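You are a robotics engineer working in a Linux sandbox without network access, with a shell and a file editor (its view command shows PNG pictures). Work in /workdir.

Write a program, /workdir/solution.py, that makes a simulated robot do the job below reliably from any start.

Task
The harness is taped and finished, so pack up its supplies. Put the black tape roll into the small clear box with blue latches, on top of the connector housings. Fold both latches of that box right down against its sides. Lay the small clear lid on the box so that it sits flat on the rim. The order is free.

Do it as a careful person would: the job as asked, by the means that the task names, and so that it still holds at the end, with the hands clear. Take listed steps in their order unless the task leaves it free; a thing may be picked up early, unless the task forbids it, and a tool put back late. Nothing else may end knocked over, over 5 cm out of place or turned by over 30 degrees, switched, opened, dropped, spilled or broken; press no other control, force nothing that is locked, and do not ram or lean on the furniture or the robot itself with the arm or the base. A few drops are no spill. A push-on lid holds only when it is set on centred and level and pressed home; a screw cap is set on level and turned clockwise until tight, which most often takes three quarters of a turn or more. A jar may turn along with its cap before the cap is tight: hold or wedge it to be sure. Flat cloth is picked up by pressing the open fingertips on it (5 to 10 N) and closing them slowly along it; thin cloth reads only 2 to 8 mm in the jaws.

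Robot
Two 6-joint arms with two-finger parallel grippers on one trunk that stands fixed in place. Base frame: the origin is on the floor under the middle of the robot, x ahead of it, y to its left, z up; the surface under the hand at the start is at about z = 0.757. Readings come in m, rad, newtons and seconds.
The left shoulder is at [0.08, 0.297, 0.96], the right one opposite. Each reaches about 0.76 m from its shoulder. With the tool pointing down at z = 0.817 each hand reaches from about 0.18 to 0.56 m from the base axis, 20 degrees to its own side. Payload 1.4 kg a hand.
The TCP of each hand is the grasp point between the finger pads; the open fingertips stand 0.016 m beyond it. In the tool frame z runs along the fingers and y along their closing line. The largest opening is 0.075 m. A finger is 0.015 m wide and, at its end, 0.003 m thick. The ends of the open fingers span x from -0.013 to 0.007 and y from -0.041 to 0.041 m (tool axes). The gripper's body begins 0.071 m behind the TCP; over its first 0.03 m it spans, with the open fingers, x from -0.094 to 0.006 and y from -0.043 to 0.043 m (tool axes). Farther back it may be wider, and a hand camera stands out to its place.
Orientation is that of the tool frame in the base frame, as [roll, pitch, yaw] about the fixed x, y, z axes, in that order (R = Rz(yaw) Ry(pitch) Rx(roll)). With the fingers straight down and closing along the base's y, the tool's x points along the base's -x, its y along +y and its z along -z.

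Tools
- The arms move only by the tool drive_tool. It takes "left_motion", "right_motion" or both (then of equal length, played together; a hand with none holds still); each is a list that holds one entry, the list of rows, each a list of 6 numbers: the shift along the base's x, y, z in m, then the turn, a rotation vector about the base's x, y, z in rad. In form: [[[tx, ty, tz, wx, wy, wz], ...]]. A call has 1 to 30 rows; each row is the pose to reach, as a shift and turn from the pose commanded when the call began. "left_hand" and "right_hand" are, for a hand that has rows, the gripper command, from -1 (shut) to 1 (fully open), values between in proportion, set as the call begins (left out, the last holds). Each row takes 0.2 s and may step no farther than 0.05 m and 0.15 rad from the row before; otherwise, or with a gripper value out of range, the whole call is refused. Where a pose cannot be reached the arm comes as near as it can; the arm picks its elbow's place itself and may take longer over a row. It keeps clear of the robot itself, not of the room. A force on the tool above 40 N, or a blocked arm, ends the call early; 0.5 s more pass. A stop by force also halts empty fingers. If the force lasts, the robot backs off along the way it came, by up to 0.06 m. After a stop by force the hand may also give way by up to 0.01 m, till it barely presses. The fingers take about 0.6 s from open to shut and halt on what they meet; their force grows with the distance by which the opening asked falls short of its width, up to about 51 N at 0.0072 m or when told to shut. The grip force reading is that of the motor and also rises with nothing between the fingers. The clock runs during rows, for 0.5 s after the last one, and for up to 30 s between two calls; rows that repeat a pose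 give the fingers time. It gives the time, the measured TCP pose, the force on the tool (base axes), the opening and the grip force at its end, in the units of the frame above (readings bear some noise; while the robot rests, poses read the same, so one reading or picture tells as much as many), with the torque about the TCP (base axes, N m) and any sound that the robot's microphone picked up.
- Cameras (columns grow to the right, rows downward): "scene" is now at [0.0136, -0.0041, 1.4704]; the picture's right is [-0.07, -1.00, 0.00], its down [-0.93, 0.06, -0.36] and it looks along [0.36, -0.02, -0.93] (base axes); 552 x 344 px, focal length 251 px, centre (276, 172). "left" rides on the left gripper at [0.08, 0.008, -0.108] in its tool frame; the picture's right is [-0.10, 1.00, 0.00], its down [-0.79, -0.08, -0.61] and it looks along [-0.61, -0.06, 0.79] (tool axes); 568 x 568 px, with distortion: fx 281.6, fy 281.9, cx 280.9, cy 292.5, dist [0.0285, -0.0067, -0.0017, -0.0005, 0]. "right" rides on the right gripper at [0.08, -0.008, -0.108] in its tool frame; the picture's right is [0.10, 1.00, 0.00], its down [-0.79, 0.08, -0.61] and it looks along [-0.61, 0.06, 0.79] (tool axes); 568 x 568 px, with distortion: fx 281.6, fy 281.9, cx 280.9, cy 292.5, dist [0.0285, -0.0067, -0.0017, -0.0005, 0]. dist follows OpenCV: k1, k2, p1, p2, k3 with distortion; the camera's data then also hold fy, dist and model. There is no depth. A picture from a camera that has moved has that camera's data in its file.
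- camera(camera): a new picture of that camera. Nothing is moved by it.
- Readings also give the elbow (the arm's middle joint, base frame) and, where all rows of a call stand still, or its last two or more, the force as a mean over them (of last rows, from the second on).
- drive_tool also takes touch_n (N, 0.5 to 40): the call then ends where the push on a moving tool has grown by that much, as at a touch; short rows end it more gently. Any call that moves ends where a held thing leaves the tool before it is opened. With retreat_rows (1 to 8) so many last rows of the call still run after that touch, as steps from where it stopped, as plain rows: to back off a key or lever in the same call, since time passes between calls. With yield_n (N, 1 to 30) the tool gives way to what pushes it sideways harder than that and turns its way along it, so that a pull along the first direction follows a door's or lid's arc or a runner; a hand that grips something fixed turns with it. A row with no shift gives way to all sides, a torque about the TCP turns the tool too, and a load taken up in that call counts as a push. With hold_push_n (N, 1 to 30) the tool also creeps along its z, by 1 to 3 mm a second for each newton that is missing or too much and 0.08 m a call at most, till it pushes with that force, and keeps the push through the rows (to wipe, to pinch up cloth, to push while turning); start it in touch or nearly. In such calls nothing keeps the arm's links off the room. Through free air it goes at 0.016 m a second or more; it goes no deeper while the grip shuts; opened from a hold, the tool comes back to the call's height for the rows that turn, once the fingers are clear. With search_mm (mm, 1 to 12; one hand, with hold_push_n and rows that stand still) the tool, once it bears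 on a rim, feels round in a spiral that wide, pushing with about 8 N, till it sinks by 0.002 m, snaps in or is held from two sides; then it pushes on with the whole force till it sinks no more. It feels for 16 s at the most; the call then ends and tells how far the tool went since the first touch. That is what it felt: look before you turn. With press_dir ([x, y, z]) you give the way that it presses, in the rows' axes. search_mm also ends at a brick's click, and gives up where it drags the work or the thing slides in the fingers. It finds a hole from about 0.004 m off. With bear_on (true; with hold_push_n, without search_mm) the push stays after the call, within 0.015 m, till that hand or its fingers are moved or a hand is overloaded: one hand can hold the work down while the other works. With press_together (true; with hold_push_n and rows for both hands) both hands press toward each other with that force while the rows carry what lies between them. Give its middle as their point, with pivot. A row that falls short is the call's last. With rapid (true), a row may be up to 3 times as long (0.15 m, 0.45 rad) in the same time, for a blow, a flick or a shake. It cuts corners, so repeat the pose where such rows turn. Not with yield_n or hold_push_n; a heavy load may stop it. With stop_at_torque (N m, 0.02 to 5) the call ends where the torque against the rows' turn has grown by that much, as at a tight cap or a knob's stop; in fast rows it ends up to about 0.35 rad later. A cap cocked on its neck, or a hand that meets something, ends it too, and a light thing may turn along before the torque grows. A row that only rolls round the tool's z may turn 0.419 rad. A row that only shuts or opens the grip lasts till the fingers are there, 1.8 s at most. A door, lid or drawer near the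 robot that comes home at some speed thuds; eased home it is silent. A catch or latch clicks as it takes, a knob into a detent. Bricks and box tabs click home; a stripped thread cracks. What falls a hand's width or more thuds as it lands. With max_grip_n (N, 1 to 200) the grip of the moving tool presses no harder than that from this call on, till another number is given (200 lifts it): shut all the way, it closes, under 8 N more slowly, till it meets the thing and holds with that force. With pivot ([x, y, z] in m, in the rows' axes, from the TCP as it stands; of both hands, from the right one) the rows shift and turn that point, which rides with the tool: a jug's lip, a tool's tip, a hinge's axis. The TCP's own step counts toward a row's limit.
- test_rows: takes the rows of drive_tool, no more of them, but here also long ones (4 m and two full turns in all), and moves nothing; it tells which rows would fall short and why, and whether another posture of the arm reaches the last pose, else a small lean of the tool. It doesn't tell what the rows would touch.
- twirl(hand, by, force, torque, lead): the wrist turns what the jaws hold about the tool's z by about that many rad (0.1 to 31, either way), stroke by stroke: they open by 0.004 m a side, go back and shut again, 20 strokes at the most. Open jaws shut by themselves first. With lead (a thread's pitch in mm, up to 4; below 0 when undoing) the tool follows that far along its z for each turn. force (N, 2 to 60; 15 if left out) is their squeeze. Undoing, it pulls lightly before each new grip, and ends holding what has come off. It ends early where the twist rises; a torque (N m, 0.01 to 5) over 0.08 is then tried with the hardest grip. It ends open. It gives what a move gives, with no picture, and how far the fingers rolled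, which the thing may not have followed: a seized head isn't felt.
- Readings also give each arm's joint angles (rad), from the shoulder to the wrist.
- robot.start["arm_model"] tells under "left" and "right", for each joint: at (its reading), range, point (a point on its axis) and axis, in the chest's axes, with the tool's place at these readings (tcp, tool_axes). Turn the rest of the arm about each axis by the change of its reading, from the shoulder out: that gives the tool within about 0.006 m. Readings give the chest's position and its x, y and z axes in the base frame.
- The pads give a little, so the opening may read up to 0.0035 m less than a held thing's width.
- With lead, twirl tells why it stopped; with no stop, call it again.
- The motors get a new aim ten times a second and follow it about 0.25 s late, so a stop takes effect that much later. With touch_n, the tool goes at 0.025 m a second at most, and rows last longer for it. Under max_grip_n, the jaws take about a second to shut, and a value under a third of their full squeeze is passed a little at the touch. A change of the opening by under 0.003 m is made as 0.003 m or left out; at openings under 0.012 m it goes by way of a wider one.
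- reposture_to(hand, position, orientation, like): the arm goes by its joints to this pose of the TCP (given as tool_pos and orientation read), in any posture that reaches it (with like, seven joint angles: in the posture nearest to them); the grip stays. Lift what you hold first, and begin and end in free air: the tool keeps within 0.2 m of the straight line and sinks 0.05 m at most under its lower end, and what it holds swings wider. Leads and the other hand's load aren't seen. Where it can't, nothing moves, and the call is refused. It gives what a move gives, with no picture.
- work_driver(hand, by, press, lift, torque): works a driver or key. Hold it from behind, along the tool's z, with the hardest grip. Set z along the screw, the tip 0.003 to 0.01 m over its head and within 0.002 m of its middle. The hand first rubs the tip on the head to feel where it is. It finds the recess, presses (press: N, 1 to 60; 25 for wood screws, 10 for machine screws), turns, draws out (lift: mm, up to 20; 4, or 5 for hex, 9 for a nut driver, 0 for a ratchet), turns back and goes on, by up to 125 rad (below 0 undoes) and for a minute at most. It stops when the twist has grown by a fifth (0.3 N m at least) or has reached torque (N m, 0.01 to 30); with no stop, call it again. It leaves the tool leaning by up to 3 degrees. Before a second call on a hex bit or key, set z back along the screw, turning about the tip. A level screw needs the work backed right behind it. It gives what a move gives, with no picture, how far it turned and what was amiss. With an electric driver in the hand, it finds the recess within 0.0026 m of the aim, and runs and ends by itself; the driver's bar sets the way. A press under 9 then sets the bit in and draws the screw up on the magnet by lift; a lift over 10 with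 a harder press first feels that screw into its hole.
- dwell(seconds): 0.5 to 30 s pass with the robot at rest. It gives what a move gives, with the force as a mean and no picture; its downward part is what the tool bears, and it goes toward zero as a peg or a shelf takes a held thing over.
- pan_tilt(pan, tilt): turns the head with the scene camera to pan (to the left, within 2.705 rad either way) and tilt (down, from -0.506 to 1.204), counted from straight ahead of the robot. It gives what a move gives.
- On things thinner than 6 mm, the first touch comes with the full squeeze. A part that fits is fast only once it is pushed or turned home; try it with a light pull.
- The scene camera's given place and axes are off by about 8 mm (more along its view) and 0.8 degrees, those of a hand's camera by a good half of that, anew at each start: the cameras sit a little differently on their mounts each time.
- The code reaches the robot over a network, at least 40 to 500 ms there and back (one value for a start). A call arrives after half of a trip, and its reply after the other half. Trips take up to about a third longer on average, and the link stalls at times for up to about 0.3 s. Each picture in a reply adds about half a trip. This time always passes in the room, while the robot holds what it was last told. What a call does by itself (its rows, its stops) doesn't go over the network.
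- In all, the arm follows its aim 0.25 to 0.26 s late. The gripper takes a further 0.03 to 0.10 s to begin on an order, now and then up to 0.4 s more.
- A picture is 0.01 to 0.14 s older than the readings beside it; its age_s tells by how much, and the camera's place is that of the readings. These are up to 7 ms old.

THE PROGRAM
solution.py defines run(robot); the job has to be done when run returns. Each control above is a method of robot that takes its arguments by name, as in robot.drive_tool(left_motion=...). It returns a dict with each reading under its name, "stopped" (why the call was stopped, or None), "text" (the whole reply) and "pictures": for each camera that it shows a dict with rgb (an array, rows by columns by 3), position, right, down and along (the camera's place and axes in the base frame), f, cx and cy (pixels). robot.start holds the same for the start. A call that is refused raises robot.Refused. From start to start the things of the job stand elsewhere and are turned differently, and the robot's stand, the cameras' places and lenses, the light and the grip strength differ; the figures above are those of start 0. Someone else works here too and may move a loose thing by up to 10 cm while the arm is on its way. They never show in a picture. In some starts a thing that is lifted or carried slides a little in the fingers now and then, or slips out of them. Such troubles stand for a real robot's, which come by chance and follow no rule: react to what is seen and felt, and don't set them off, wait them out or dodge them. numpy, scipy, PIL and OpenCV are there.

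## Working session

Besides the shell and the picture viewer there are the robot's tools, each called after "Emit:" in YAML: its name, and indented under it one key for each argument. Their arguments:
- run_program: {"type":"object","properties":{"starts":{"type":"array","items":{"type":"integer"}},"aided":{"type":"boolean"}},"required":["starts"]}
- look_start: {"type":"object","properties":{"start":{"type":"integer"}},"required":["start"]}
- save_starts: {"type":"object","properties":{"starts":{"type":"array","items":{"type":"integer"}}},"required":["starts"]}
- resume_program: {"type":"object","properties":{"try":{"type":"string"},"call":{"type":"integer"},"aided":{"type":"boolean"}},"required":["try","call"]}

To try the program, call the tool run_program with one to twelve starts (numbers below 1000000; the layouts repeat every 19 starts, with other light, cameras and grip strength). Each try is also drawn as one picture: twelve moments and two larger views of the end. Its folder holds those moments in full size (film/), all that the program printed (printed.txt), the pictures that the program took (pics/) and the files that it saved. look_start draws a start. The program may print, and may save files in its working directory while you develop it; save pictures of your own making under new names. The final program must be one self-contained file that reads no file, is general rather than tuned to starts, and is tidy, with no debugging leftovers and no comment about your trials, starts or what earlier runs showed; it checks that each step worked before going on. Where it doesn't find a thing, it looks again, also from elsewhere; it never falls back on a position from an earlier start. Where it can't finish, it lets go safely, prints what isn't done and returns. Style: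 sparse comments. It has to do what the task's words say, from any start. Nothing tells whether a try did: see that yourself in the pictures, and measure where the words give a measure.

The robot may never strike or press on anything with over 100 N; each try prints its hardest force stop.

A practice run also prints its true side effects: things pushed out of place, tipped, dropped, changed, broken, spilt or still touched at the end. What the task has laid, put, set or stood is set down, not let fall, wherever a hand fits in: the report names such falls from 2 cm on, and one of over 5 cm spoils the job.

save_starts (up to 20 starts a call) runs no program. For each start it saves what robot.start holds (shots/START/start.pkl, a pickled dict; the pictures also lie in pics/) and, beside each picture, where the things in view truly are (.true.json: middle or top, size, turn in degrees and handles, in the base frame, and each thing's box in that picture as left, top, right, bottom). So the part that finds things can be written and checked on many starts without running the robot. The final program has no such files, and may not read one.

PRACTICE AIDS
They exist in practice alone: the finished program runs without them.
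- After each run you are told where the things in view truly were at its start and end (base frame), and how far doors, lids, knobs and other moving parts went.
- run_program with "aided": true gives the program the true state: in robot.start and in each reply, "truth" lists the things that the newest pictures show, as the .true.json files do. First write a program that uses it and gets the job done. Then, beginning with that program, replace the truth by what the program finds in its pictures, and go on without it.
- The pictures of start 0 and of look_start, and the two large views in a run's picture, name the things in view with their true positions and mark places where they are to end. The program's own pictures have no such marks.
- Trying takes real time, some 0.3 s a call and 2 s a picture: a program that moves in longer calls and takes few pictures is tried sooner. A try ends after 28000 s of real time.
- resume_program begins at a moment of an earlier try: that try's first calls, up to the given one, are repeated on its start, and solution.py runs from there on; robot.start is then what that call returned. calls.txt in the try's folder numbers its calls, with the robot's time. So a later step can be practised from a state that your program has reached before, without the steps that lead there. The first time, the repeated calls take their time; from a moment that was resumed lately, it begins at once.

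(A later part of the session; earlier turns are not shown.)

View /workdir/runs/054_start204/film.png

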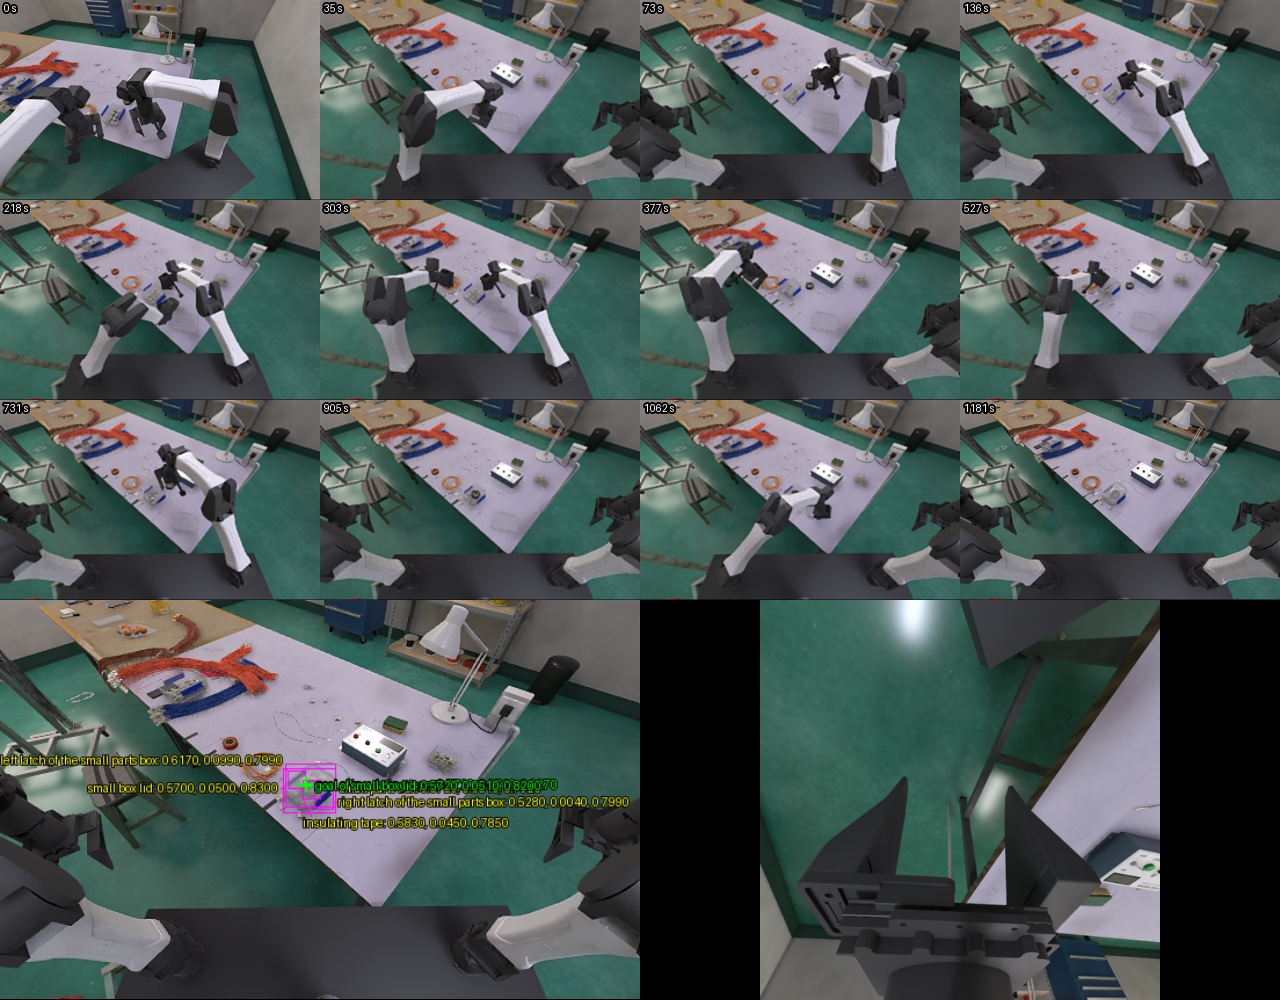

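```bash
cd /workdir && cat src/j_job.py
```

```text
# ---------------------------------------------------------------- the job

ROUNDS = 20
Carried = collections.namedtuple("Carried", "arm thing grasp width held")


class Job:
    def __init__(self, robot):
        self.rig = Rig(robot)
        self.arms, self.rng = self.rig.arms, self.rig.rng
        self.table = WORK_AREA[2]
        self.box = self.home = self.tape = self.lid = self.tester = None
        self.holder = self.carried = self.way = None
        self.tape_greyness = self.lid_contrast = None
        self.at_box = self.packed = self.seen_twice = False
        self.surveyed, self.lost, self.flat = [], True, np.zeros(2, bool)

    def others(self, apart_from=None, floor=0.012):
        """Obstacles other than the box. The floor allows for the leads and small parts that lie about."""
        absent = (None, apart_from, self.carried and self.carried.thing)
        things = [thing.obstacle() for thing in (self.tape, self.lid) if thing not in absent]
        return [slab(self.table + floor), CHEST, self.tester, *things]

    def everything(self, apart_from=None, floor=0.012):
        return self.others(apart_from, floor) + self.box.blocks()

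    def anything(self):
        """Obstacles while it is not known where things are."""
        return [slab(self.table + 0.06), CHEST]

    def park(self, arm, blocks=None):
        if np.abs(arm.q - arm.rest).max() > 0.1:
            arm.travel(arm.rest, blocks or self.everything())

    def clear_away(self, arm):
        if arm.tip[2] < self.table + 0.085:
            arm.relax()
            if not len(arm.load):
                arm.open(arm.width + 0.02)
                arm.withdraw(-0.025 * arm.pose[1][:, 2])
            arm.withdraw(max(self.table + 0.095 - arm.tip[2], 0.01) * Z)
        if not len(arm.load):
            self.park(arm, self.anything())

    def let_go(self):
        """Open, raise and park the hands, except that one which carries a thing keeps it."""
        if self.carried:
            arm, held = self.carried.arm, self.carried.held
            if not len(arm.load) or abs(arm.width - held) > 0.5 * held:
                self.forget_load()
        for arm in 2 * sorted(self.arms, key=lambda arm: arm is self.holder):
            with contextlib.suppress(Setback):  # the other arm may have to make room first
                self.clear_away(arm)
        self.holder = None

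    # ------------------------------------------------------------ looking

    def look_round(self, arm, targets, count, steep=False):
        if len(arm.load):
            return [arm.look()]
        views = []
        for q in viewpoints(arm, targets, count, self.anything(), self.rng, steep):
            arm.travel(q, self.anything(), 1)
            views.append(arm.look())
        self.park(arm, self.anything())
        return views

    def survey(self):
        """Look at the table from many postures, and fit the arms' errors and the table's height to the pictures."""
        self.rig.call("pan_tilt", pan=0, tilt=0.95)
        box = spot_box([self.rig.overview()], self.table)
        middle = box.centre if box else WORK_AREA
        views = self.look_round(self.rig.left, [middle, middle, WORK_AREA - 0.1 * X], 12)
        views += self.look_round(self.rig.right, [middle, WORK_AREA - [0.12, 0.13, 0], WORK_AREA + [0.07, -0.2, 0]], 15)
        table = calibrate(views, [arm.chain for arm in self.arms])
        if table is None:
            for arm in self.arms:
                arm.chain.error = ERROR_MEAN.copy()
            raise Setback("the pictures do not fit together")
        self.table, self.surveyed = table, views
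        return views

    def look_again(self):
        anywhere = [np.r_[self.rng.uniform(0.35, 0.68), self.rng.uniform(-0.4, 0.3), self.table] for _ in range(3)]
        places = [self.box and self.box.centre, self.tape and self.tape.top, self.lid and self.lid.centre]
        targets = [np.r_[place[:2], self.table + 0.01] for place in places if place is not None]
        targets += anywhere if len(targets) < 3 or self.lost else []
        return [view for arm in self.arms for view in self.look_round(arm, targets, len(targets) + 1, not self.lost)]

    def observe(self):
        """Find out how everything stands."""
        views = self.look_again() if self.surveyed else self.survey()
        self.lost = True
        box = find_box(views, self.table, self.box)
        LOG('observe', self, views, box)
        if box is None:
            raise Setback("the box was not found")
        if not self.box or not self.at_box and np.linalg.norm(box.centre - self.box.centre) > 0.03:
            self.home = box  # it stays where someone else has put it
        old, self.box, self.at_box, carried = self.box, box, False, self.carried and self.carried.thing
        self.flat &= (box.folded > FOLDED) | bool(self.packed)
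        if self.packed:
            self.tape = Tape(following((self.tape.top, DOWN), old, box)[0], self.tape.scale)
        elif not isinstance(carried, Tape):
            self.tape = find_tape(views, self.table, box, self.tape)
            self.packed = self.tape and box.obstacle()(self.tape.top) < -0.01
            self.tape_greyness = self.tape and self.tape.greyness(views)
        tape = [self.tape.obstacle()] if self.tape else []
        self.tester = self.tester or find_tester(self.surveyed, self.table, tape + [box.obstacle()])
        if not isinstance(carried, Lid):
            before, covered = self.lid, self.packed and self.tape.greyness(views) > 1.55 * self.tape_greyness
            self.lid = find_lid(views, self.table, box, [self.tester] + tape, covered)
            self.lid_contrast = self.lid and self.lid.contrast(views)
            self.seen_twice = self.lid and before and self.lid.matches(before)
        LOG('observed', self, views)
        if not (self.tape and self.lid):
            raise Setback(f"the {'lid' if self.tape else 'tape'} was not found")
        self.lost = False

    def go_to(self, way):
        arm, other = way.arm, self.rig.other(way.arm)
        self.way = way
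        if other is not self.holder:
            self.park(other)
        arm.travel(way.q[0], self.everything(), None if self.carried else opening(way.width))

    def check_box(self, view, folds=(0.02, 0.02)):
        box = self.box.refined([view], [0.004, 0.004, 0.0005, 0.03, 0.001, *folds])
        LOG('check', self, view, box)
        if not box.fits([view], bare=True):
            raise Setback("the box is not as it was expected")
        self.box = box

    def come_to(self, way):
        """Bring a hand to the start of a way at the box, look, and return the poses for the box as it stands."""
        old, self.at_box = self.box, bool(self.holder)
        self.go_to(way)
        self.check_box(way.arm.look())
        if np.linalg.norm(self.box.centre - old.centre) > 0.015:
            raise Setback("the box has moved")
        poses, self.at_box = [following(pose, old, self.box) for pose in way.poses], True
        way.arm.settle(poses[0], 0.003)
        return poses

    # ------------------------------------------------------------ the box and its latches

    def take_box(self, way):
        arm, poses = way.arm, self.come_to(way)
        arm.slide(poses[1], step=0.01)
        arm.settle(poses[1], 0.002)
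        self.holder = arm
        arm.shut(30)
        LOG('took', self, arm)
        if not 0.001 < arm.width < 0.006:
            raise Setback("the fingers missed the wall of the box")
        return poses

    def leave_box(self):
        if self.holder:
            self.park(self.rig.other(self.holder))
            arm, self.holder = self.holder, None
            arm.relax()
            arm.open(0.024)
            arm.withdraw(0.04 * Z)

    def move_box(self, centre, yaw):
        self.leave_box()
        goal = Box(np.r_[centre[:2], self.box.centre[2]], yaw, self.box.scale, self.box.folded)
        found = ranked(way for arm in self.arms for way in moving_ways(arm, self.box, self.others(), goal))
        if not found:
            raise Setback("the box cannot be turned")
        arm, grasp = found[0].arm, self.take_box(found[0])[1]
        box = self.box
        stages = [Box(box.centre + s * (goal.centre - box.centre), box.yaw + s * wrap(yaw - box.yaw, np.pi), box.scale,
                      box.folded) for s in np.linspace(0.2, 1, 5)]
        arm.slide(*[following(grasp, box, stage) for stage in stages], step=0.004)
        self.box = stages[-1]
        self.leave_box()
        self.check_box(arm.look())

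    def hold_box(self, work, side):
        """Hold the box down so that the other hand can work on a latch. Returns the way of that hand."""
        cost, way, hold = paired(self.arms, work, self.box, self.others(), side)
        if self.holder:
            standing, aimed = (self.holder.balls(q)[0] for q in (self.holder.q, self.holder.aimed_joints()))
            for option in work(self.rig.other(self.holder), self.box, self.others(), side):
                if option.cost < cost + 1 and arm_gap(option, standing, aimed) > 0.02:
                    return option
        if way is None:
            raise Setback("a latch is out of reach")
        self.leave_box()
        old = self.box
        self.take_box(hold)
        hold.arm.push(hold.arm.q, -HOLD_DOWN * Z)
        LOG('held', self, hold.arm)
        return way._replace(poses=[following(pose, old, self.box) for pose in way.poses])

    def tilt_latch(self, side):
        way = self.hold_box(tilting_ways, side)
        arm = way.arm
        _, *arc, clear = self.come_to(way)
        arm.slide(arc[0], step=0.01)
        arm.settle(arc[0], 0.002)
        arm.shut(50)
        LOG('pinched', self, arm, side)
        if not 0.003 < arm.width < 0.014:
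            raise Setback("the fingers missed a latch")
        arm.slide(*arc[1:], step=0.005)
        LOG('tilted', self, arm, side)
        across = arm.pose[1][:, 1]
        self.box = self.box.with_fold(side, np.arctan(-across[2] / (across @ self.box.out(side))))
        arm.relax()
        arm.open(way.width)
        arm.slide(clear)
        self.check_latch(arm, side, TILTED)

    def sweep_latch(self, side):
        way = self.hold_box(sweeping_ways, side)
        arm, holder = way.arm, self.holder
        _, first, _, last, clear = self.come_to(way)
        out, held_at = self.box.out(side), holder.tip
        hub = shifted(last, -SWEEP_RADIUS * spoke(out, SWEEP_END))
        arm.slide(first, step=0.01)
        arm.settle(first, 0.002)
        angle, force, slid = self.box.folded[side] - 0.5, 2.5, 0.0
        while angle < SWEEP_END - 0.2 and force < (23 if angle > 2.2 else 31):
            goal = shifted(hub, SWEEP_RADIUS * spoke(out, min(angle + 0.35, SWEEP_END - 0.15)))
            outward = np.clip(slid / 0.01, 0, 0.45)  # against the fingertips' sliding toward the hinge
            arm.push(arm.joints_for(goal), force * spoke(out, 0.62 * angle + 2.1 - outward))
            hub, held_at = shifted(hub, (holder.tip - held_at) * [1, 1, 0]), holder.tip
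            reached = arm.tip - tip_of(hub) + FLEX * force * Z
            angle, before = np.arccos(np.clip(reached[2] / (SWEEP_RADIUS + 0.003), -1, 1)), angle
            slid = SWEEP_RADIUS * np.sin(angle) - reached @ out
            LOG('press %d a %.0f o %.0f' % (force, np.degrees(angle), 1e3 * reached @ out), self, arm, side)
            force += 2.5 * (angle < before + 0.12)
        self.box = self.box.with_fold(side, min(angle, SWEEP_END))
        arm.relax()
        arm.withdraw(clear[0] - last[0] + 0.02 * Z)
        self.check_latch(arm, side, SWEPT)

    def squeeze_latch(self, side):
        self.leave_box()
        found = [way for arm in self.arms for way in squeezing_ways(arm, self.box, self.others(), side)[:1]]
        if not found:
            raise Setback("a latch is out of reach")
        way = min(found, key=lambda way: way.cost + 0.3 * np.abs(way.q[0] - way.arm.q).max())
        arm = way.arm
        _, bite, rolled, clear = self.come_to(way)
        for _ in range(4):
            arm.slide(bite, step=0.01)
            arm.settle(bite, 0.002)
            arm.shut(100, 0.0145)
            LOG('bite', self, arm, side)
            if arm.width < 0.024:
                break
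            arm.slide(rolled, step=0.002)
            LOG('rolled', self, arm, side)
            arm.open(way.width)
        else:
            raise Setback("a latch does not give way")
        self.box = self.box.with_fold(side, max(self.box.folded[side], 2.9))
        arm.open(0.04)
        above_lip = shifted(rolled, 0.008 * Z)
        arm.slide(above_lip, step=0.01)
        arm.settle(above_lip, 0.0015)
        arm.shut(100)
        LOG('flat', self, arm, side)
        if not 0.008 < arm.width < 0.0145:
            raise Setback("a latch was not squeezed flat")
        self.box, self.flat[side] = self.box.with_fold(side, np.pi), True
        arm.open(0.04)
        arm.slide(clear)
        self.check_box(arm.look())

    def check_latch(self, arm, side, fold):
        self.check_box(arm.look(), 0.02 + 0.2 * np.eye(2)[side])
        if self.box.folded[side] < fold:
            raise Setback("a latch did not go far enough")

    def fold_latches(self):
        while sides := [side for side in (0, 1) if not self.flat[side]]:
            side = min(sides, key=lambda side: latch_cost(self.arms, self.box, self.others(), side))
            if turn := handiest_turn(self.arms, self.box, self.others(), side):
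                self.move_box(self.box.centre, self.box.yaw + turn)
            stages = self.tilt_latch, self.sweep_latch, self.sweep_latch, self.squeeze_latch
            for stage, fold in zip(stages, (TILTED, SWEPT + 0.3, SWEPT + 0.3, np.inf)):
                if self.box.folded[side] < fold:
                    stage(side)

    def box_astray(self):
        return (abs(wrap(self.box.yaw - self.home.yaw, np.pi)) > 0.3
                or np.linalg.norm(self.box.centre - self.home.centre) > 0.03)

    # ------------------------------------------------------------ the tape and the lid

    def reach_for(self, thing, taking_ways, putting_ways):
        """Bring a hand over a thing. Returns its way and what it sees from there."""
        blocks, others = self.everything(thing, -0.005), self.others(thing)
        way = best_taking((way for arm in self.arms for way in taking_ways(arm, thing, blocks)),
                          lambda way: putting_ways(way.arm, thing, way.poses[1], way.width, self.box, others))
        if way is None:
            raise Setback("a thing is out of reach")
        self.go_to(way)
        return way, way.arm.look()

    def pick_up(self, thing, way, poses, force, widths):
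        arm, (over, grasp) = way.arm, poses
        arm.settle(over, 0.002)
        arm.slide(between(over, grasp, 0.45), step=0.008)
        arm.settle(between(over, grasp, 0.45), 0.002)
        arm.slide(grasp, step=0.008)
        arm.settle(grasp, 0.0015)
        arm.shut(force)
        LOG('grasped', self, arm)
        if not widths[0] < arm.width < widths[1]:
            raise Setback("the fingers missed what they were to take")
        p, R = arm.pose
        p = p + (tip_of(grasp) - arm.tip) @ R[:, 1] * R[:, 1]  # the jaws centre the thing between them
        balls = thing.balls()
        arm.load = np.c_[(balls[:, :3] - p) @ R, balls[:, 3]]
        self.carried = Carried(arm, thing, (p, grasp[1]), way.width, arm.width)
        arm.slide(over, step=0.008)

    def way_down(self, putting_ways):
        arm, thing, grasp, width, _ = self.carried
        found = putting_ways(arm, thing, grasp, width, self.box, self.others())
        if not found:
            self.put_back()
            raise Setback("the box is out of reach")
        return found[0]

    def forget_load(self):
        self.carried.arm.load, self.carried = NO_LOAD, None

    def release(self):
        arm, width = self.carried.arm, self.carried.width
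        self.forget_load()
        arm.relax()
        arm.slide(shifted(arm.pose, 0.004 * Z), step=ROW_SHIFT, grip=opening(width))  # rising, the tips drag nothing
        arm.open(width)
        arm.withdraw(0.05 * Z)

    def put_back(self):
        arm, grasp = self.carried.arm, self.carried.grasp
        arm.travel(arm.chain.reading(*shifted(grasp, 0.025 * Z)), self.everything())
        arm.slide(grasp, step=0.005)
        self.release()

    def pack_tape(self):
        if not self.carried:
            old = self.tape
            way, view = self.reach_for(old, tape_taking_ways, tape_putting_ways)
            self.tape = old.nearby(view, 0.012)
            LOG('tape', self, view, old)
            if self.tape.agreement([view]) < 0.06:
                raise Setback("the tape has moved")
            self.pick_up(self.tape, way, [shifted(pose, self.tape.top - old.top) for pose in way.poses], 25,
                         (0.048, 0.072) if way.width == WIDEST else (0.007, 0.026))
        arm, (_, down) = self.carried.arm, self.come_to(self.way_down(tape_putting_ways))
        arm.slide(shifted(down, 0.012 * Z), step=0.015)
        arm.slide(shifted(down, -0.002 * Z), step=0.004)
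        arm.settle(down, 0.003)
        LOG('lowered', self, arm)
        self.release()
        self.tape = Tape(self.box.centre + (HOUSINGS + TAPE_HEIGHT) * Z, self.tape.scale)

    def lay_lid(self):
        if not self.carried:
            if self.lid.box and not self.seen_twice:
                return  # a lid that is on the box is only shifted after a second look
            way, view = self.reach_for(self.lid, lid_taking_ways, lid_putting_ways)
            seen = self.lid.nearby([view], 0.01, 0.06)[1]
            LOG('lid', self, view, (seen.contrast([view]), seen))
            if not self.lid.box and seen.contrast([view]) < 0.25 * self.lid_contrast:
                raise Setback("the lid is not where it was seen")
            self.pick_up(self.lid, way, way.poses, 25, (0.002, 0.009))
        way = self.way_down(lid_putting_ways)
        arm, down = way.arm, way.poses[1]
        if apart(arm.pose, way.poses[0])[0] > 0.025:
            self.go_to(way)
            view = arm.look(clear_load=True)
            LOG('tape', self, view, self.tape.nearby(view, 0.0045))
            if self.tape.nearby(view, 0.0045).agreement([view]) < 0.03:
                return  # the box cannot be made out through the lid: the other hand has to look first
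        arm.slide(way.poses[0], step=0.005)
        arm.slide(shifted(down, 0.005 * Z), step=0.005)
        arm.settle(shifted(down, 0.005 * Z), 0.001)
        LOG('over', self, arm)
        arm.slide(shifted(down, -0.002 * Z), step=0.002)
        arm.settle(shifted(down, (arm.pose[0] - down[0]) * Z), 0.001)
        LOG('home', self, arm)
        self.release()
        self.lid = seated(self.box)

    # ------------------------------------------------------------ the whole

    def undone(self):
        """What remains to be done, in order: what is amiss, and the step that mends it."""
        box, covered = self.box, self.lid and self.lid.box
        steps = [(self.flat.all(), "the latches are not both folded down", self.fold_latches),
                 (not box or covered or not self.box_astray(), "the box is not back in its place",
                  lambda: self.move_box(self.home.centre, self.home.yaw)),
                 (self.packed, "the tape is not in the box", self.pack_tape),
                 (covered and self.lid.matches(seated(box)), "the lid does not sit on the rim", self.lay_lid)]
        return [step[1:] for step in steps if not step[0]]

    def work(self):
        """Look, mend the first thing that is amiss, and look again, till all is well or the rounds are spent."""
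        for _ in range(ROUNDS):
            try:
                self.way = None
                self.let_go()
                self.observe()
                if not self.undone():
                    return
                self.undone()[0][1]()
            except (Setback, ValueError, IndexError, cv2.error) as setback:
                print(f"Setback: {setback}.")
                if self.way:
                    self.way.arm.shunned.append(self.way.q[0])
        self.let_go()
        if self.carried:
            with contextlib.suppress(Setback):
                self.put_back()
            self.let_go()


def run(robot):
    job = Job(robot)
    job.work()
    for amiss, _ in job.undone():
        print(f"Not done: {amiss}.")
```

```bash
cd /workdir && sed -n 150,180p runs/054_start204/calls.txt | cut -c1-260; ls runs/054_start204/pics | sed -n 30,50p; ls runs/054_start204/film
```

```text
150 322.1 s drive_tool
151 322.4 s camera
152 326.3 s drive_tool
153 326.6 s camera
154 328.0 s drive_tool
155 329.5 s drive_tool
156 330.5 s drive_tool
157 331.5 s drive_tool
158 333.5 s drive_tool
159 334.7 s drive_tool
160 336.3 s drive_tool
161 337.9 s drive_tool
162 339.6 s drive_tool
163 341.1 s drive_tool
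164 342.8 s drive_tool
165 345.7 s drive_tool
166 348.1 s drive_tool
167 350.7 s drive_tool
168 351.0 s camera
169 356.9 s drive_tool
170 360.7 s drive_tool
171 362.3 s drive_tool
172 365.3 s drive_tool
173 370.7 s drive_tool
174 373.1 s drive_tool
175 377.2 s drive_tool
176 380.3 s drive_tool
177 380.6 s camera
178 383.5 s drive_tool
179 383.8 s camera
180 387.3 s drive_tool
032_left.png
035_left.json
035_left.png
041_right.json
041_right.png
044_right.json
044_right.png
046_right.json
046_right.png
049_right.json
049_right.png
051_right.json
051_right.png
054_right.json
054_right.png
056_right.json
056_right.png
059_right.json
059_right.png
061_right.json
061_right.png
00_0s.png
01_35s.png
02_73s.png
03_136s.png
04_218s.png
05_303s.png
06_377s.png
07_527s.png
08_731s.png
09_905s.png
10_1062s.png
11_1181s.png
```

```bash
cd /workdir && cat src/h_rig.py src/i_plan.py
```

```text
# ---------------------------------------------------------------- moving the arms

STICTION = np.array([0.004, 0.014, 0.008, 0.005, 0.004, 0.006])  # rad by which each joint trails its aim
ROW_SHIFT, ROW_TURN, WIDEST = 0.04, 0.12, 0.075
NO_LOAD = np.zeros((0, 4))


class Setback(Exception):
    """A step that did not go as planned."""


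def apart(a, b):
    """Distance and angle between two poses."""
    return np.linalg.norm(a[0] - b[0]), np.linalg.norm(rotvec(a[1] @ b[1].T))


def between(a, b, share):
    return a[0] + share * (b[0] - a[0]), rot(share * rotvec(b[1] @ a[1].T)) @ a[1]


def line(a, b, step):
    distance, angle = apart(a, b)
    n = int(max(1, np.ceil(distance / step), np.ceil(angle / (ROW_TURN * min(1, 0.3 + step / ROW_SHIFT)))))
    return [between(a, b, (i + 1) / n) for i in range(n)]


def joint_path(route, step):
    return np.concatenate([np.linspace(a, b, 2 + int(np.abs(b - a).max() / step)) for a, b in zip(route, route[1:])])


def tip_of(pose):
    return pose[0] + pose[1] @ TIP


def opening(width):
    return 2 * width / WIDEST - 1


def fell_short(reply):
    for distance, angle in re.findall(r"short by ([\d.]+) m and ([\d.]+) rad", reply["text"]):
        if float(distance) > 0.01 or float(angle) > 0.08:
            return "out of reach"
    return None


class Arm:
    """One arm. Its methods take and give true poses; `read` and `aim` are poses as the motors have them."""

    def __init__(self, rig, name):
        start = rig.robot.start
        self.rig, self.name, self.side = rig, name, 1 if name == "left" else -1
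        self.chain = Chain(start["arm_model"][name], np.array(start["chest position"]))
        self.q, self.slack = np.array(start[name + "_joint angles"])[JOINTS], np.zeros(6)
        self.update(start)
        self.aim = self.read
        self.load = NO_LOAD  # balls in the tool frame
        self.shunned = []  # postures in which a step went wrong
        self.rest = self.joints_for((np.array([0.2, 0.5 * self.side, 1.0]), tool(0.5 * self.side)))

    def update(self, reply):
        if self.name + "_tool_pos" not in reply:
            return
        q = np.array(reply[self.name + "_joint angles"])[JOINTS]
        self.slack = np.where(np.abs(q - self.q) > 0.0015, np.sign(q - self.q), self.slack)
        self.q = q
        self.read = (np.array(reply[self.name + "_tool_pos"]),
                     Rotation.from_euler("xyz", reply[self.name + "_orientation"]).as_matrix())
        self.width = reply[self.name + "_width"]

    @property
    def pose(self):
        return self.chain.carry(self.q, self.slack, *self.read)[:2]

    @property
    def tip(self):
        return tip_of(self.pose)

    def joints_for(self, pose):
        q = self.chain.reading(*pose)
        if self.chain.room(q) < -0.03:
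            raise Setback(f"a pose is out of the {self.name} arm's reach")
        return q

    def aimed_joints(self):
        q = self.chain.solve(*self.aim)
        return self.q if np.isnan(q).any() else q

    def drive(self, aims, grip=None, **options):
        """Run through aims."""
        aims = list(aims)
        if grip is not None:
            options[self.name + "_hand"] = float(grip)
        while aims:
            p, R = self.aim
            n = next((i for i, aim in enumerate(aims[:30]) if apart(aim, self.aim)[1] > 1.4), 30)
            part, aims = aims[:n], aims[n:]
            rows = [np.r_[a[0] - p, rotvec(a[1] @ R.T)].tolist() for a in part]
            reply = self.rig.call("drive_tool", **{self.name + "_motion": [rows]}, **options)
            self.aim = part[-1]
            if reason := reply["stopped"] or fell_short(reply):
                self.aim = self.read
                if "left the tool" not in reason:
                    raise Setback(f"the {self.name} arm did not get through: {reason}")
                if len(self.load):
                    self.load = NO_LOAD
                    raise Setback(f"a thing slipped from the {self.name} hand")
                aims = line(self.aim, part[-1], 0.003) + aims  # a latch that gives way feels like a loss

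    def astray(self):
        distance, angle = apart(self.aim, self.read)
        return distance > 0.018 or angle > 0.06

    def glide(self, *goals, pace=1.0, grip=None):
        """Move the aim through joint angles along straight lines of the joints."""
        aims, last = [], self.aim
        path = self.chain.frames(joint_path([self.aimed_joints(), *goals], 0.02 * pace))
        for i, aim in enumerate(zip(*path[:2])):
            distance, angle = apart(aim, last)
            if i == len(path[0]) - 1 or distance > 0.7 * pace * ROW_SHIFT or angle > 0.7 * pace * ROW_TURN:
                aims += line(last, aim, ROW_SHIFT)
                last = aim
        self.drive(aims + [last], grip)

    def balls(self, q):
        centres, radii = arm_balls(self.chain, q, self.width)
        p, R = self.chain.frames(q + self.chain.bend(q))[:2]
        load = (p + self.chain.error[FOOT_SHIFT])[..., None, :] + self.load[:, :3] @ np.swapaxes(R, -1, -2)
        return np.concatenate([load, centres], -2), np.r_[self.load[:, 3], radii]

    def clearance(self, q, blocks):
        other, balls = self.rig.other(self), self.balls(q)
        return np.min([block_gap(some(balls, slice(-UPPER_ARM)), blocks), own_gap(balls),
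                       gap(balls, other.balls(other.q)), gap(balls, other.balls(other.aimed_joints()))], axis=0)

    def travel(self, goal, blocks, grip=None):
        """Go to read joint angles, rising and swinging aside to keep clear of the blocks and the other arm."""
        if self.astray():
            self.aim = self.read
        rise, swing = -np.eye(6)[1], self.side * self.chain.axes[0, 2] * np.eye(6)[0]
        exits = [np.array([up * rise]) for up in (0, 0.05, 0.12, 0.25, 0.5)]
        exits += [np.array([0.1 * rise + first * swing, 0.25 * rise + 0.4 * swing]) for first in (0, 0.15)]
        routes = [[self.q, *self.q + first, *via, *goal + last[::-1], goal]
                  for via in ([], [self.rest]) for first in exits for last in exits]
        routes.sort(key=lambda route: np.abs(np.diff(route, axis=0))[:, :3].sum())
        detours = [[self.q, self.q + first, self.q + first + 0.2 * rise, goal + last + 0.2 * rise, goal]
                   for first, last in self.rig.rng.normal(0, [[0.15], [0.05]], (100, 2, 6))]
        best = -np.inf, None
        for i, route in enumerate(routes + detours, 1):
            path = joint_path(route, 0.03)
            clear, places = self.clearance(path, blocks), self.chain.frames(path)[0]
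            need = np.min([clear[k] - 0.003 + 0.25 * np.linalg.norm(places - places[k], axis=1) for k in (0, -1)], 0)
            spare = (clear - np.minimum(need, 0.04)).min()
            if spare > best[0] and self.chain.room(path).min() > min(0, self.chain.room(self.q)) - 0.01:
                best = spare, route
            if best[0] >= (0 if i < len(routes) else -0.01):
                break
        if best[0] < -0.015:
            raise Setback(f"there is no clear way for the {self.name} arm")
        arrival = next((goal - q for q in best[1][::-1] if (q != goal).any()), 0.0)
        self.glide(*best[1][1:-2], *best[1][-2:] + STICTION * np.clip(arrival / 0.02, -1, 1), grip=grip)

    def push(self, q, force, pace=0.25):
        """Aim so that the fingertips, once at joint angles q, push with a force."""
        self.glide(self.chain.strained(q, force), pace=pace)

    def aims_for(self, poses, step):
        aims, last, q = [], self.aim, self.q
        for pose in poses:
            new = self.joints_for(pose)
            aim = self.chain.frames(new + STICTION * np.clip((new - q) / 0.01, -1, 1))[:2]
            aims += line(last, aim, step)
            last, q = aim, new
        return aims

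    def slide(self, *poses, step=0.02, grip=None):
        """Go through poses along straight lines."""
        self.drive(self.aims_for(poses, step), grip)

    def withdraw(self, shift):
        goal = shifted(self.pose, shift)
        if self.chain.room(self.chain.reading(*goal)) < 0:
            self.glide(self.q - 2 * shift[2] * np.eye(6)[1], pace=0.5)
        else:
            self.slide(goal, step=0.01)

    def shut(self, force, width=0.0):
        self.drive([self.aim] * 7, opening(width), max_grip_n=force)

    def open(self, width):
        self.drive([self.aim] * 3, opening(min(width, WIDEST)))

    def relax(self):
        self.push(self.q, np.zeros(3))

    def settle(self, pose, tolerance):
        """Work off what the joints' friction leaves of the way to a pose."""
        goal = self.joints_for(pose)
        for i in range(6):
            distance, angle = apart(self.pose, pose)
            if max(distance, angle / 8) < tolerance * (1 + 0.1 * i * i):
                break
            aimed, miss = self.aimed_joints(), goal - self.q
            way = np.sign(miss) * (np.abs(miss) > 0.0025)
            loose = np.clip(0.7 * STICTION - way * (aimed - self.q), 0, 1.5 * STICTION) * (i < 2)
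            aimed = np.clip(aimed + way * (np.abs(miss) + loose), goal - 0.05, goal + 0.05)
            self.drive(line(self.aim, self.chain.frames(aimed)[:2], 0.01))

    def look(self, clear_load=False):
        picture = self.rig.call("camera", camera=self.name)["pictures"][self.name]
        return View(picture, self.rig.arms, self, () if clear_load else self.load)


class Rig:
    """The robot with its two arms."""

    def __init__(self, robot):
        self.robot, self.rng = robot, np.random.default_rng(0)
        self.arms = self.left, self.right = [Arm(self, name) for name in HANDS]

    def call(self, control, **arguments):
        try:
            reply = getattr(self.robot, control)(**arguments)
        except self.robot.Refused as refusal:
            raise Setback(f"{control} was refused: {refusal}") from refusal
        for arm in self.arms:
            arm.update(reply)
        return reply

    def other(self, arm):
        return self.right if arm is self.left else self.left

    def overview(self):
        return View(self.call("camera", camera="scene")["pictures"]["scene"], self.arms)


# ---------------------------------------------------------------- choosing poses

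LEANS = np.radians(np.arange(-30, 71, 10))
Way = collections.namedtuple("Way", "cost arm poses width q balls aimed")


def shortfall(value, enough):
    return np.clip(1 - value / enough, 0, None) ** 2


def viewpoints(arm, targets, count, blocks, rng, steep):
    """A route of postures, as unlike each other as may be, from which the hand's camera sees the targets in turn."""
    poses = []
    for target in itertools.islice(itertools.cycle(targets), 900):
        facing = heading(target - arm.chain.points[0])
        R = tool(facing + rng.uniform(-0.4, 0.4), rng.uniform(-0.2 - 0.35 * steep, 0.6), rng.uniform(-1.3, 1.3))
        sight = unit(R @ [rng.uniform(-0.6, -0.3) + 0.15 * steep, rng.uniform(-0.25, 0.25), 1])
        eye = R @ [0.08, 0, -0.108]
        poses.append((target + sight * (rng.uniform(0.14, 0.22) + eye[2]) / min(sight[2], -0.1) - eye, R, -sight[2]))
    p, R, steepness = map(np.array, zip(*poses))
    q = arm.chain.reading(p, R)
    index = np.flatnonzero((arm.chain.room(q) > 0.1) & (p[:, 0] > 0.22) & (arm.side * p[:, 1] > -0.2))
    index = index[arm.clearance(q[index], blocks) > 0.04]
    if len(index) < 2 * count:
        return []
    scaled, worth = q[index] / q[index].std(0) ** 0.7, steepness[index] ** (6 * steep)
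    chosen = [np.argmax(worth * (index % len(targets) == 0))]
    while len(chosen) < count:
        novelty = worth * np.linalg.norm(scaled[:, None] - scaled[chosen], axis=2).min(1)
        chosen.append((novelty * np.where((index - len(chosen)) % len(targets), 0.01, 1)).argmax())
    left, route = list(q[index[chosen]]), [arm.q]
    while left:
        route.append(left.pop(np.abs(left - route[-1]).max(1).argmin()))
    return route[1:]


def ways(arm, drafts, width, blocks, touched=(), force=np.zeros(3)):
    """Of the drafts (cost, poses), those that the arm can follow, best first. The fingers may meet what is touched."""
    p, R = (np.array([[pose[i] for pose in poses] for _, poses in drafts]) for i in (0, 1))
    q = arm.chain.reading(p, R)
    aimed = arm.chain.strained(q, force)
    room = np.minimum(arm.chain.room(q), arm.chain.room(aimed) + 0.02).min(1)
    index = np.flatnonzero(room > 0.03)
    balls, aimed = (arm_balls(arm.chain, angles[index], width) for angles in (q, aimed))
    fingers = block_gap(some(balls, slice(FINGERS)), blocks).min(1)
    rest = np.minimum(block_gap(some(balls, slice(FINGERS, -UPPER_ARM)), [*blocks, *touched]), own_gap(balls)).min(1)
    cost = shortfall(room[index], 0.2) + 2 * shortfall(fingers, 0.01) + 3 * shortfall(rest, 0.03)
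    cost += sum(0.6 * shortfall(np.linalg.norm(q[index, 0] - posture, axis=-1), 0.6) for posture in arm.shunned)
    found = [Way(cost[j] + drafts[i][0], arm, drafts[i][1], width, q[i], (balls[0][j], balls[1]), aimed[0][j])
             for j, i in enumerate(index) if fingers[j] > 0.003 and rest[j] > 0.008]
    return ranked(found)


def ranked(found):
    return sorted(found, key=lambda way: way.cost)


def pinch(tip, out, tilt, flip, lean):
    """Pose with the jaws across a wall, the hand tilted outward and leant along it, its lowest corner at tip."""
    along = np.cross(Z, out)
    turn = rot(tilt * along)
    R = turn @ tool(heading(along * flip), lean)
    return tip + 0.007 * abs(np.sin(lean)) * turn[:, 2] - R @ TIP, R


def split(box, others, *touched):
    blocks = box.blocks()
    return [b for k, b in enumerate(blocks) if k not in touched] + others, [blocks[k] for k in touched]


def following(pose, old, new):
    """A pose at a box, carried along to the box's new place."""
    return turned(shifted(pose, new.centre - old.centre), new.centre, wrap(new.yaw - old.yaw, np.pi) * Z)


# ---------------------------------------------------------------- poses for the box and its latches

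HOLD_DOWN, SWEEP_RADIUS, SWEEP_END, BITE_DEPTH = 12, 0.019, 2.6, 0.024
TILTED, SWEPT, FOLDED = 0.75, 1.95, 2.75  # folds from which a latch counts as past each stage


def wall_pinches(box, k, offsets):
    middle, axes, half = box.wall(k)
    for flip, lean, (cost, offset) in itertools.product((1, -1), LEANS, offsets):
        tip = middle + (half[2] - 0.02) * axes[:, 2] + offset
        grasp = pinch(tip, level(box.yaw + k * np.pi / 2), BOX_DRAFT, flip, lean)
        yield cost + 0.3 * lean ** 2, [shifted(grasp, 0.035 * axes[:, 2]), grasp]


def holding_ways(arm, box, others, side):
    """Ways to hold the box down by a short wall, far from one latch."""
    offsets = [(15 * (0.034 - away), -away * box.out(side)) for away in (-0.012, 0, 0.012, 0.024, 0.034)]
    return ranked(way for k in (1, 3) for way in
                  ways(arm, list(wall_pinches(box, k, offsets)), 0.024, *split(box, others, k), -HOLD_DOWN * Z))


def moving_ways(arm, box, others, goal):
    """Ways to slide the box by a short wall to where the goal box stands."""
    found = []
    for k in (1, 3):
        drafts = [(cost, poses + [following(pose, box, goal) for pose in poses[::-1]])
                  for cost, poses in wall_pinches(box, k, [(15 * abs(d), d * box.out(0)) for d in (-0.015, 0, 0.015)])]
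        found += [way for way in ways(arm, drafts, 0.024, others)
                  if block_gap(way.balls, split(box, [], k)[0])[:2].min() > 0.006]
    return ranked(found)


def tilting_ways(arm, box, others, side):
    """Ways to pinch a latch that is still up and turn it outward about its hinge."""
    out, hinge, folded = box.out(side), box.hinge(side), max(box.folded[side], 0)
    along = np.cross(Z, out)
    drafts = []
    for flip, lean, shift, last in itertools.product((1, -1), LEANS, (-0.025, 0, 0.025), (0.9, 1.05, 1.2)):
        grasp = pinch(hinge + shift * along - 0.003 * out + 0.008 * Z, out, 0, flip, lean)
        poses = [turned(grasp, hinge, angle * along) for angle in np.linspace(folded, last, 4)]
        poses = [shifted(poses[0], 0.03 * rot(folded * along)[:, 2]), *poses,
                 shifted(poses[-1], 0.028 * rot(last * along)[:, 2])]
        drafts.append((0.3 * lean ** 2 + 10 * abs(shift) + 3 * (1.2 - last), poses))
    return ways(arm, drafts, 0.026, *split(box, others, 2 * side, 4 + side))


def spoke(out, angle):
    """Direction from a hinge, at an angle outward from upright."""
    return np.sin(angle) * out + np.cos(angle) * Z


def sweeping_ways(arm, box, others, side):
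    """Ways to push a latch that stands out round its hinge with the shut fingers."""
    out, hinge, folded = box.out(side), box.hinge(side), box.folded[side]
    along = np.cross(Z, out)
    drafts = []
    for flip, lean, shift, tilt in itertools.product((1, -1), LEANS, (-0.025, 0, 0.025), (0.3, 0.5, 0.7, 0.9)):
        hub = pinch(hinge + shift * along - 0.003 * spoke(out, tilt + np.pi / 2), out, tilt, flip, lean)
        poses = [shifted(hub, SWEEP_RADIUS * spoke(out, angle)) for angle in (folded - 0.75, 1.9, SWEEP_END)]
        poses = [shifted(poses[0], 0.02 * spoke(out, tilt)), *poses, shifted(poses[-1], 0.03 * spoke(out, tilt))]
        drafts.append((0.5 * lean ** 2 + 10 * abs(shift) + 2 * abs(tilt - 0.7), poses))
    return ways(arm, drafts, 0.0, *split(box, others, 2 * side, 4 + side), -14 * Z)


def squeezing_ways(arm, box, others, side):
    """Ways to squeeze a latch against its wall. Its lip does not slide on the pads, so the hand rolls along with it."""
    out, hinge = box.out(side), box.hinge(side)
    drafts = []
    for flip, lean, shift, tilt in itertools.product((1, -1), LEANS, (-0.025, 0, 0.025), (0.1, 0.2, 0.3)):
        inside = hinge + shift * np.cross(Z, out) - 0.0115 * out - BITE_DEPTH * Z
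        bite = pinch(inside + 0.017 * spoke(out, np.pi / 2 - tilt), out, -tilt, flip, lean)
        rolled = pinch(inside + 0.009 * out, out, 0.07, flip, lean)
        poses = [shifted(bite, 0.042 * spoke(out, -tilt)), bite, rolled, shifted(rolled, 0.046 * Z)]
        drafts.append((0.5 * lean ** 2 + 20 * abs(shift) + 3 * (0.3 - tilt), poses))
    return ways(arm, drafts, 0.058, *split(box, others, 2 * side, 4 + side, 6))


def arm_gap(way, standing, aimed):
    """Clearance between a way and the other arm. The robot also keeps the arms' aims apart."""
    centres, radii = way.balls
    pairs = (centres, standing), (centres, aimed), (way.aimed[1:-1], aimed)
    return np.min([gap((mine, radii), (theirs, radii)) for path, theirs in pairs for mine in path], axis=0)


def paired(arms, work, box, others, side):
    """Cost and ways of working on a latch with one hand while the other holds the box."""
    best = np.inf, None, None
    for worker, holder in (arms, arms[::-1]):
        found = work(worker, box, others, side)[:30]
        holds = holding_ways(holder, box, others, side) if found else []
        if not holds:
            continue
        standing, aimed, costs = map(np.array, zip(*[(way.balls[0][-1], way.aimed[-1], way.cost) for way in holds]))
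        for way in found:
            if way.cost + costs[0] > best[0]:
                break
            gaps = arm_gap(way, standing, aimed)
            total = np.where(gaps > 0.012, way.cost + costs + 3 * shortfall(gaps, 0.04), np.inf)
            if total.min() < best[0]:
                best = total.min(), way, holds[total.argmin()]
    return best


def latch_cost(arms, box, others, side):
    """How awkward the rest of the work on a latch is."""
    fold, hanging = box.folded[side], box.with_fold(side, SWEEP_END)
    cost = min([way.cost for arm in arms for way in squeezing_ways(arm, hanging, others, side)], default=np.inf)
    if fold < TILTED and cost < np.inf:
        cost += paired(arms, tilting_ways, box, others, side)[0]
    if fold < SWEPT and cost < np.inf:
        cost += paired(arms, sweeping_ways, box.with_fold(side, max(fold, 1.0)), others, side)[0]
    return cost


def handiest_turn(arms, box, others, side):
    """The turn of the box, if any, that brings a latch within easy reach."""
    corners = np.array(list(itertools.product((-1, 0, 1), (-1, 0, 1), [1]))) * np.r_[BOX_HALF, 0.016]
    best = latch_cost(arms, box, others, side), 0.0
    for turn in np.outer((0.25, 0.4, 0.55, 0.75, 1.0, 1.3), (1, -1)).ravel():
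        swept = np.concatenate([box.centre + corners @ rot((box.yaw + t) * Z).T for t in np.linspace(0, turn, 6)[1:]])
        cost = 2 + 3 * abs(turn) + 3 * (min(distance(swept).min() for distance in others) < 0.003)
        if cost < best[0]:
            cost += latch_cost(arms, Box(box.centre, box.yaw + turn, box.scale, box.folded), others, side)
            best = min(best, (cost, turn), key=lambda option: option[0])
    return best[1]


# ---------------------------------------------------------------- poses for the tape and the lid

def tape_taking_ways(arm, tape, blocks):
    """Ways to take the roll across its width or, where there is no room for that, by its wall."""
    wall, found = tape.scale * (TAPE_RADIUS + CORE_RADIUS) / 2 - 0.002, []
    for cost, offset, depth, width in ((0, 0, 0.013, WIDEST), (1.5, wall, 0.01, 0.042), (1.5, -wall, 0.01, 0.042)):
        drafts = []
        for yaw, lean in itertools.product(np.arange(32) * np.pi / 16, LEANS):
            out = level(yaw - np.pi / 2)
            tip = tape.top + offset * out - depth * Z + depth / 2 * np.tan(lean - 0.35) * level(yaw)
            grasp = pinch(tip, out, 0, 1, lean)
            drafts.append((cost + 0.5 * (lean - 0.15) ** 2, [shifted(grasp, 0.03 * Z), grasp]))
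        found += ways(arm, drafts, width, blocks)
    return ranked(found)


def tape_putting_ways(arm, tape, grasp, width, box, others):
    drafts = []
    for k, reach in (0, 0), (0, 0.009), (1, 0.018), (2, 0.009), (3, 0.018):
        goal = box.centre + reach * level(box.yaw + k * np.pi / 2) + (HOUSINGS + TAPE_HEIGHT * tape.scale) * Z
        for turn in np.arange(-12, 12) * np.pi / 12:
            pose = turned(shifted(grasp, goal - tape.top), goal, turn * Z)
            drafts.append((0.05 * abs(turn) + 0.4 * (reach > 0), [shifted(pose, BOX_HEIGHT * Z), pose]))
    return ways(arm, drafts, width, box.blocks()[:-1] + others)


def lid_taking_ways(arm, lid, blocks):
    """Ways to pinch the raised edge of the lid."""
    drafts, up = [], lid.axes[:, 2]
    for k, flip, lean, shift in itertools.product(range(4), (1, -1), LEANS, (-0.02, 0, 0.02)):
        out = level(k * np.pi / 2)
        tip = (LID_HALF[k % 2] - LID_RIB / 2) * out + shift * np.cross(Z, out) + LID_HEIGHT / 2 * Z
        p, R = pinch(tip, out, 0, flip, lean)
        grasp = lid.centre + lid.axes @ p, lid.axes @ R
        drafts.append((0.4 * (k % 2) + 25 * abs(shift) + 0.5 * (lean - 0.15) ** 2, [shifted(grasp, 0.03 * up), grasp]))
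    return ways(arm, drafts, 0.026, blocks, [lid.obstacle()])


def lid_putting_ways(arm, lid, grasp, width, box, others):
    drafts = []
    for yaw in (box.yaw, box.yaw + np.pi):
        pose = turned(shifted(grasp, box.rim() - lid.centre), box.rim(), rotvec(rot(yaw * Z) @ lid.axes.T))
        drafts.append((0.1 * apart(grasp, pose)[1], [shifted(pose, 0.02 * Z), pose]))
    return ways(arm, drafts, width, others, box.blocks())


def best_taking(takings, putting):
    """The way of taking a thing that goes best with a way of putting it down, or None."""
    least, best = np.inf, None
    for way in ranked(takings)[:150]:
        if way.cost > least:
            break
        cost = way.cost + min((put.cost for put in putting(way)), default=np.inf)
        if cost < least:
            least, best = cost, way
    return best
```

```bash
cd /workdir && cat src/b_kin.py && cat dev/x12.py 2>/dev/null | head -150; cat dev/build.sh; ls runs/054_start204/pics | sed -n '/^15/,/^18/p' | head -20
```

```text
# ---------------------------------------------------------------- arm kinematics

# Errors of an arm: joint offsets, sag under gravity, gear play, the camera's turn and shift on its mount,
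# and the shift of the arm's foot.
OFFSET, SAG, PLAY = slice(0, 6), slice(6, 12), slice(12, 18)
MOUNT_TURN, MOUNT_SHIFT, FOOT_SHIFT = slice(18, 21), slice(21, 24), slice(24, 27)
ERROR_MEAN = np.r_[np.zeros(6), [0, 0.0008, 0, 0.006, 0.005, 0.01], [-0.0022] + [-0.0003] * 5, np.zeros(9)]
ERROR_SPREAD = np.r_[[0.012] * 3, [0.05] * 3, [1e-6, 0.001, 0.002, 0.006, 0.006, 0.01], [0.0015] * 6, [0.007] * 6,
                     [0.01] * 3]
LINK_MASS = np.array([0.0, 1.0, 1.0, 0.4, 0.4, 0.7])
STIFFNESS = np.array([80, 80, 80, 10, 10, 10.0])  # N m per rad between a joint and its aim
FLEX = 0.00025  # m per N by which the fingertips give without the motors seeing it
TIP = np.array([-0.001, 0.0, 0.016])  # between the fingertips, in the tool frame
HOME = np.array([0, 0, np.pi / 2, 0, np.pi / 2, 0])  # upper arm upright, the rest straight ahead
STRAIGHT_ELBOW = 0.24


class Chain:
    """Kinematics of one arm, as read and as it truly stands. Joint angles and poses may come in stacks."""

    def __init__(self, model, chest):
        self.at = np.array(model["at"])[JOINTS]
        self.points = np.array(model["point"])[JOINTS] + chest
        self.axes = unit(np.array(model["axis"])[JOINTS])
        self.low, self.high = np.array(model["range"])[JOINTS].T
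        self.tcp = np.array(model["tcp"]) + chest
        self.tool_axes = square_up(np.array(model["tool_axes"]).T)
        self.home = self.frames(HOME)
        self.error = ERROR_MEAN.copy()

    def frames(self, q):
        """TCP, tool axes, and a point and the direction of every joint axis."""
        R, t = np.tile(np.eye(3), q.shape[:-1] + (1, 1)), 0.0
        points, axes = [], []
        for i, K in enumerate(skew(self.axes)):
            points.append(R @ self.points[i] + t)
            axes.append(R @ self.axes[i])
            angle = (q[..., i] - self.at[i])[..., None, None]
            R = R @ (np.eye(3) + np.sin(angle) * K + (1 - np.cos(angle)) * K @ K)
            t = points[-1] - R @ self.points[i]
        return R @ self.tcp + t, R @ self.tool_axes, np.stack(points, -2), np.stack(axes, -2)

    def solve(self, p, R):
        """Joint angles for a pose, with the elbow up; NaN where the arm is much too short."""
        tcp, tool_axes, points, axes = self.home
        R = R @ tool_axes.T
        wrist = p + R @ (np.r_[points[4, 0], points[5, 1:]] - tcp) - points[0]
        pan = np.arctan2(wrist[..., 1], wrist[..., 0])
        c, s = np.cos(pan)[..., None], np.sin(pan)[..., None]
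        ahead, left = c * R[..., 0, :] + s * R[..., 1, :], c * R[..., 1, :] - s * R[..., 0, :]
        pitch = np.arctan2(-R[..., 2, 0], ahead[..., 0])
        shoulder, upper, fore, palm = np.diff(points[:5], axis=0)
        far = np.hypot(wrist[..., 0], wrist[..., 1]) - shoulder[0] - palm[0] * np.cos(pitch)
        up = wrist[..., 2] - shoulder[2] + palm[0] * np.sin(pitch)
        a, b = upper[2], np.hypot(fore[0], fore[2])
        cosine = (far ** 2 + up ** 2 - a * a - b * b) / (2 * a * b)
        elbow = np.arccos(np.where(cosine < 1.06, np.clip(cosine, -1, 0.995), np.nan))
        q2 = np.arctan2(far, up) - np.arctan2(b * np.sin(elbow), a + b * np.cos(elbow))
        q3 = elbow - np.arctan2(fore[0], fore[2])
        turns = [pan * axes[0, 2], q2, q3, pitch - q2 - q3, np.arcsin(np.clip(left[..., 0], -1, 1)) * axes[4, 2],
                 np.arctan2(-left[..., 2], left[..., 1]) * axes[5, 0]]
        return HOME + np.stack(turns, -1)

    def gravity(self, q):
        p, _, points, axes = self.frames(q)
        middles = (points + np.concatenate([points[..., 1:, :], p[..., None, :]], -2)) / 2
        borne = np.triu(np.ones((6, 6))) * LINK_MASS
        moment = borne @ middles - borne.sum(1)[:, None] * points
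        return -9.8 * (axes[..., 0] * moment[..., 1] - axes[..., 1] * moment[..., 0])

    def bend(self, q, slack=0.0):
        """True joint angles less the read ones."""
        e = self.error
        return e[OFFSET] + e[SAG] * self.gravity(q) + e[PLAY] * slack

    def reading(self, p, R):
        """Read joint angles at which the tool truly has a pose."""
        true = self.solve(p - self.error[FOOT_SHIFT], R)
        return true - self.bend(true - self.error[OFFSET])

    def strained(self, q, force):
        """Aimed joint angles at which the arm, standing at q, pushes with a force at its fingertips."""
        p, R, points, axes = self.frames(q)
        return q + np.cross(axes, (p + R @ TIP)[..., None, :] - points) @ force / STIFFNESS

    def room(self, q):
        """How far the joints are from the ends of their ranges and the arm from full stretch; negative beyond."""
        ends = np.minimum(q - self.low, self.high - q).min(-1)
        return np.nan_to_num(np.minimum(ends, (q[..., 2] - STRAIGHT_ELBOW) ** 2), nan=-1)

    def carry(self, q, slack, p, R):
        """Where a frame on the tool truly is, given where it is read; also the joint axes."""
        _, _, points, axes = self.frames(q)
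        for point, axis, angle in zip(points[::-1], axes[::-1], self.bend(q, slack)[::-1]):
            Q = rot(axis * angle)
            p, R = Q @ (p - point) + point, Q @ R
        return p + self.error[FOOT_SHIFT], R, points + self.error[FOOT_SHIFT], axes


def run(robot):
    import io, contextlib, traceback
    seed_truth(robot); MODEL[0] = {k: robot.start[k] for k in ('arm_model', 'chest position')}; QUIET[0] = True
    job = Job(robot)
    with open('log.txt', 'w') as log, contextlib.redirect_stdout(log):
        try: job.work()
        except Exception: print('Setback CRASH', traceback.format_exc())
    print([l[l.index('Setback') + 9:].strip()[:70] for l in open('log.txt') if 'Setback' in l], [u[0] for u in job.undone()], rel('small box lid'))
#!/bin/bash
# dev/build.sh xN : experiment build
cd /workdir; cat src/[a-z]_*.py dev/x_common.py dev/$1.py > solution.py; python3 -c "import ast;ast.parse(open('solution.py').read())"
150_left.json
150_left.png
154_left.json
154_left.png
159_right.json
159_right.png
170_left.json
170_left.png
181_left.json
```

```bash
cd /workdir && cp solution.py dev/solution_x12.py && cat > solution.py <<'EOF'
def run(robot):
    for k, v in robot.start.items():
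        if k.startswith(("left", "right")) or k in ("stopped", "time"):
            print(k, v)
    print(robot.start["text"][:600])
EOF
```

```text
(no output)
```

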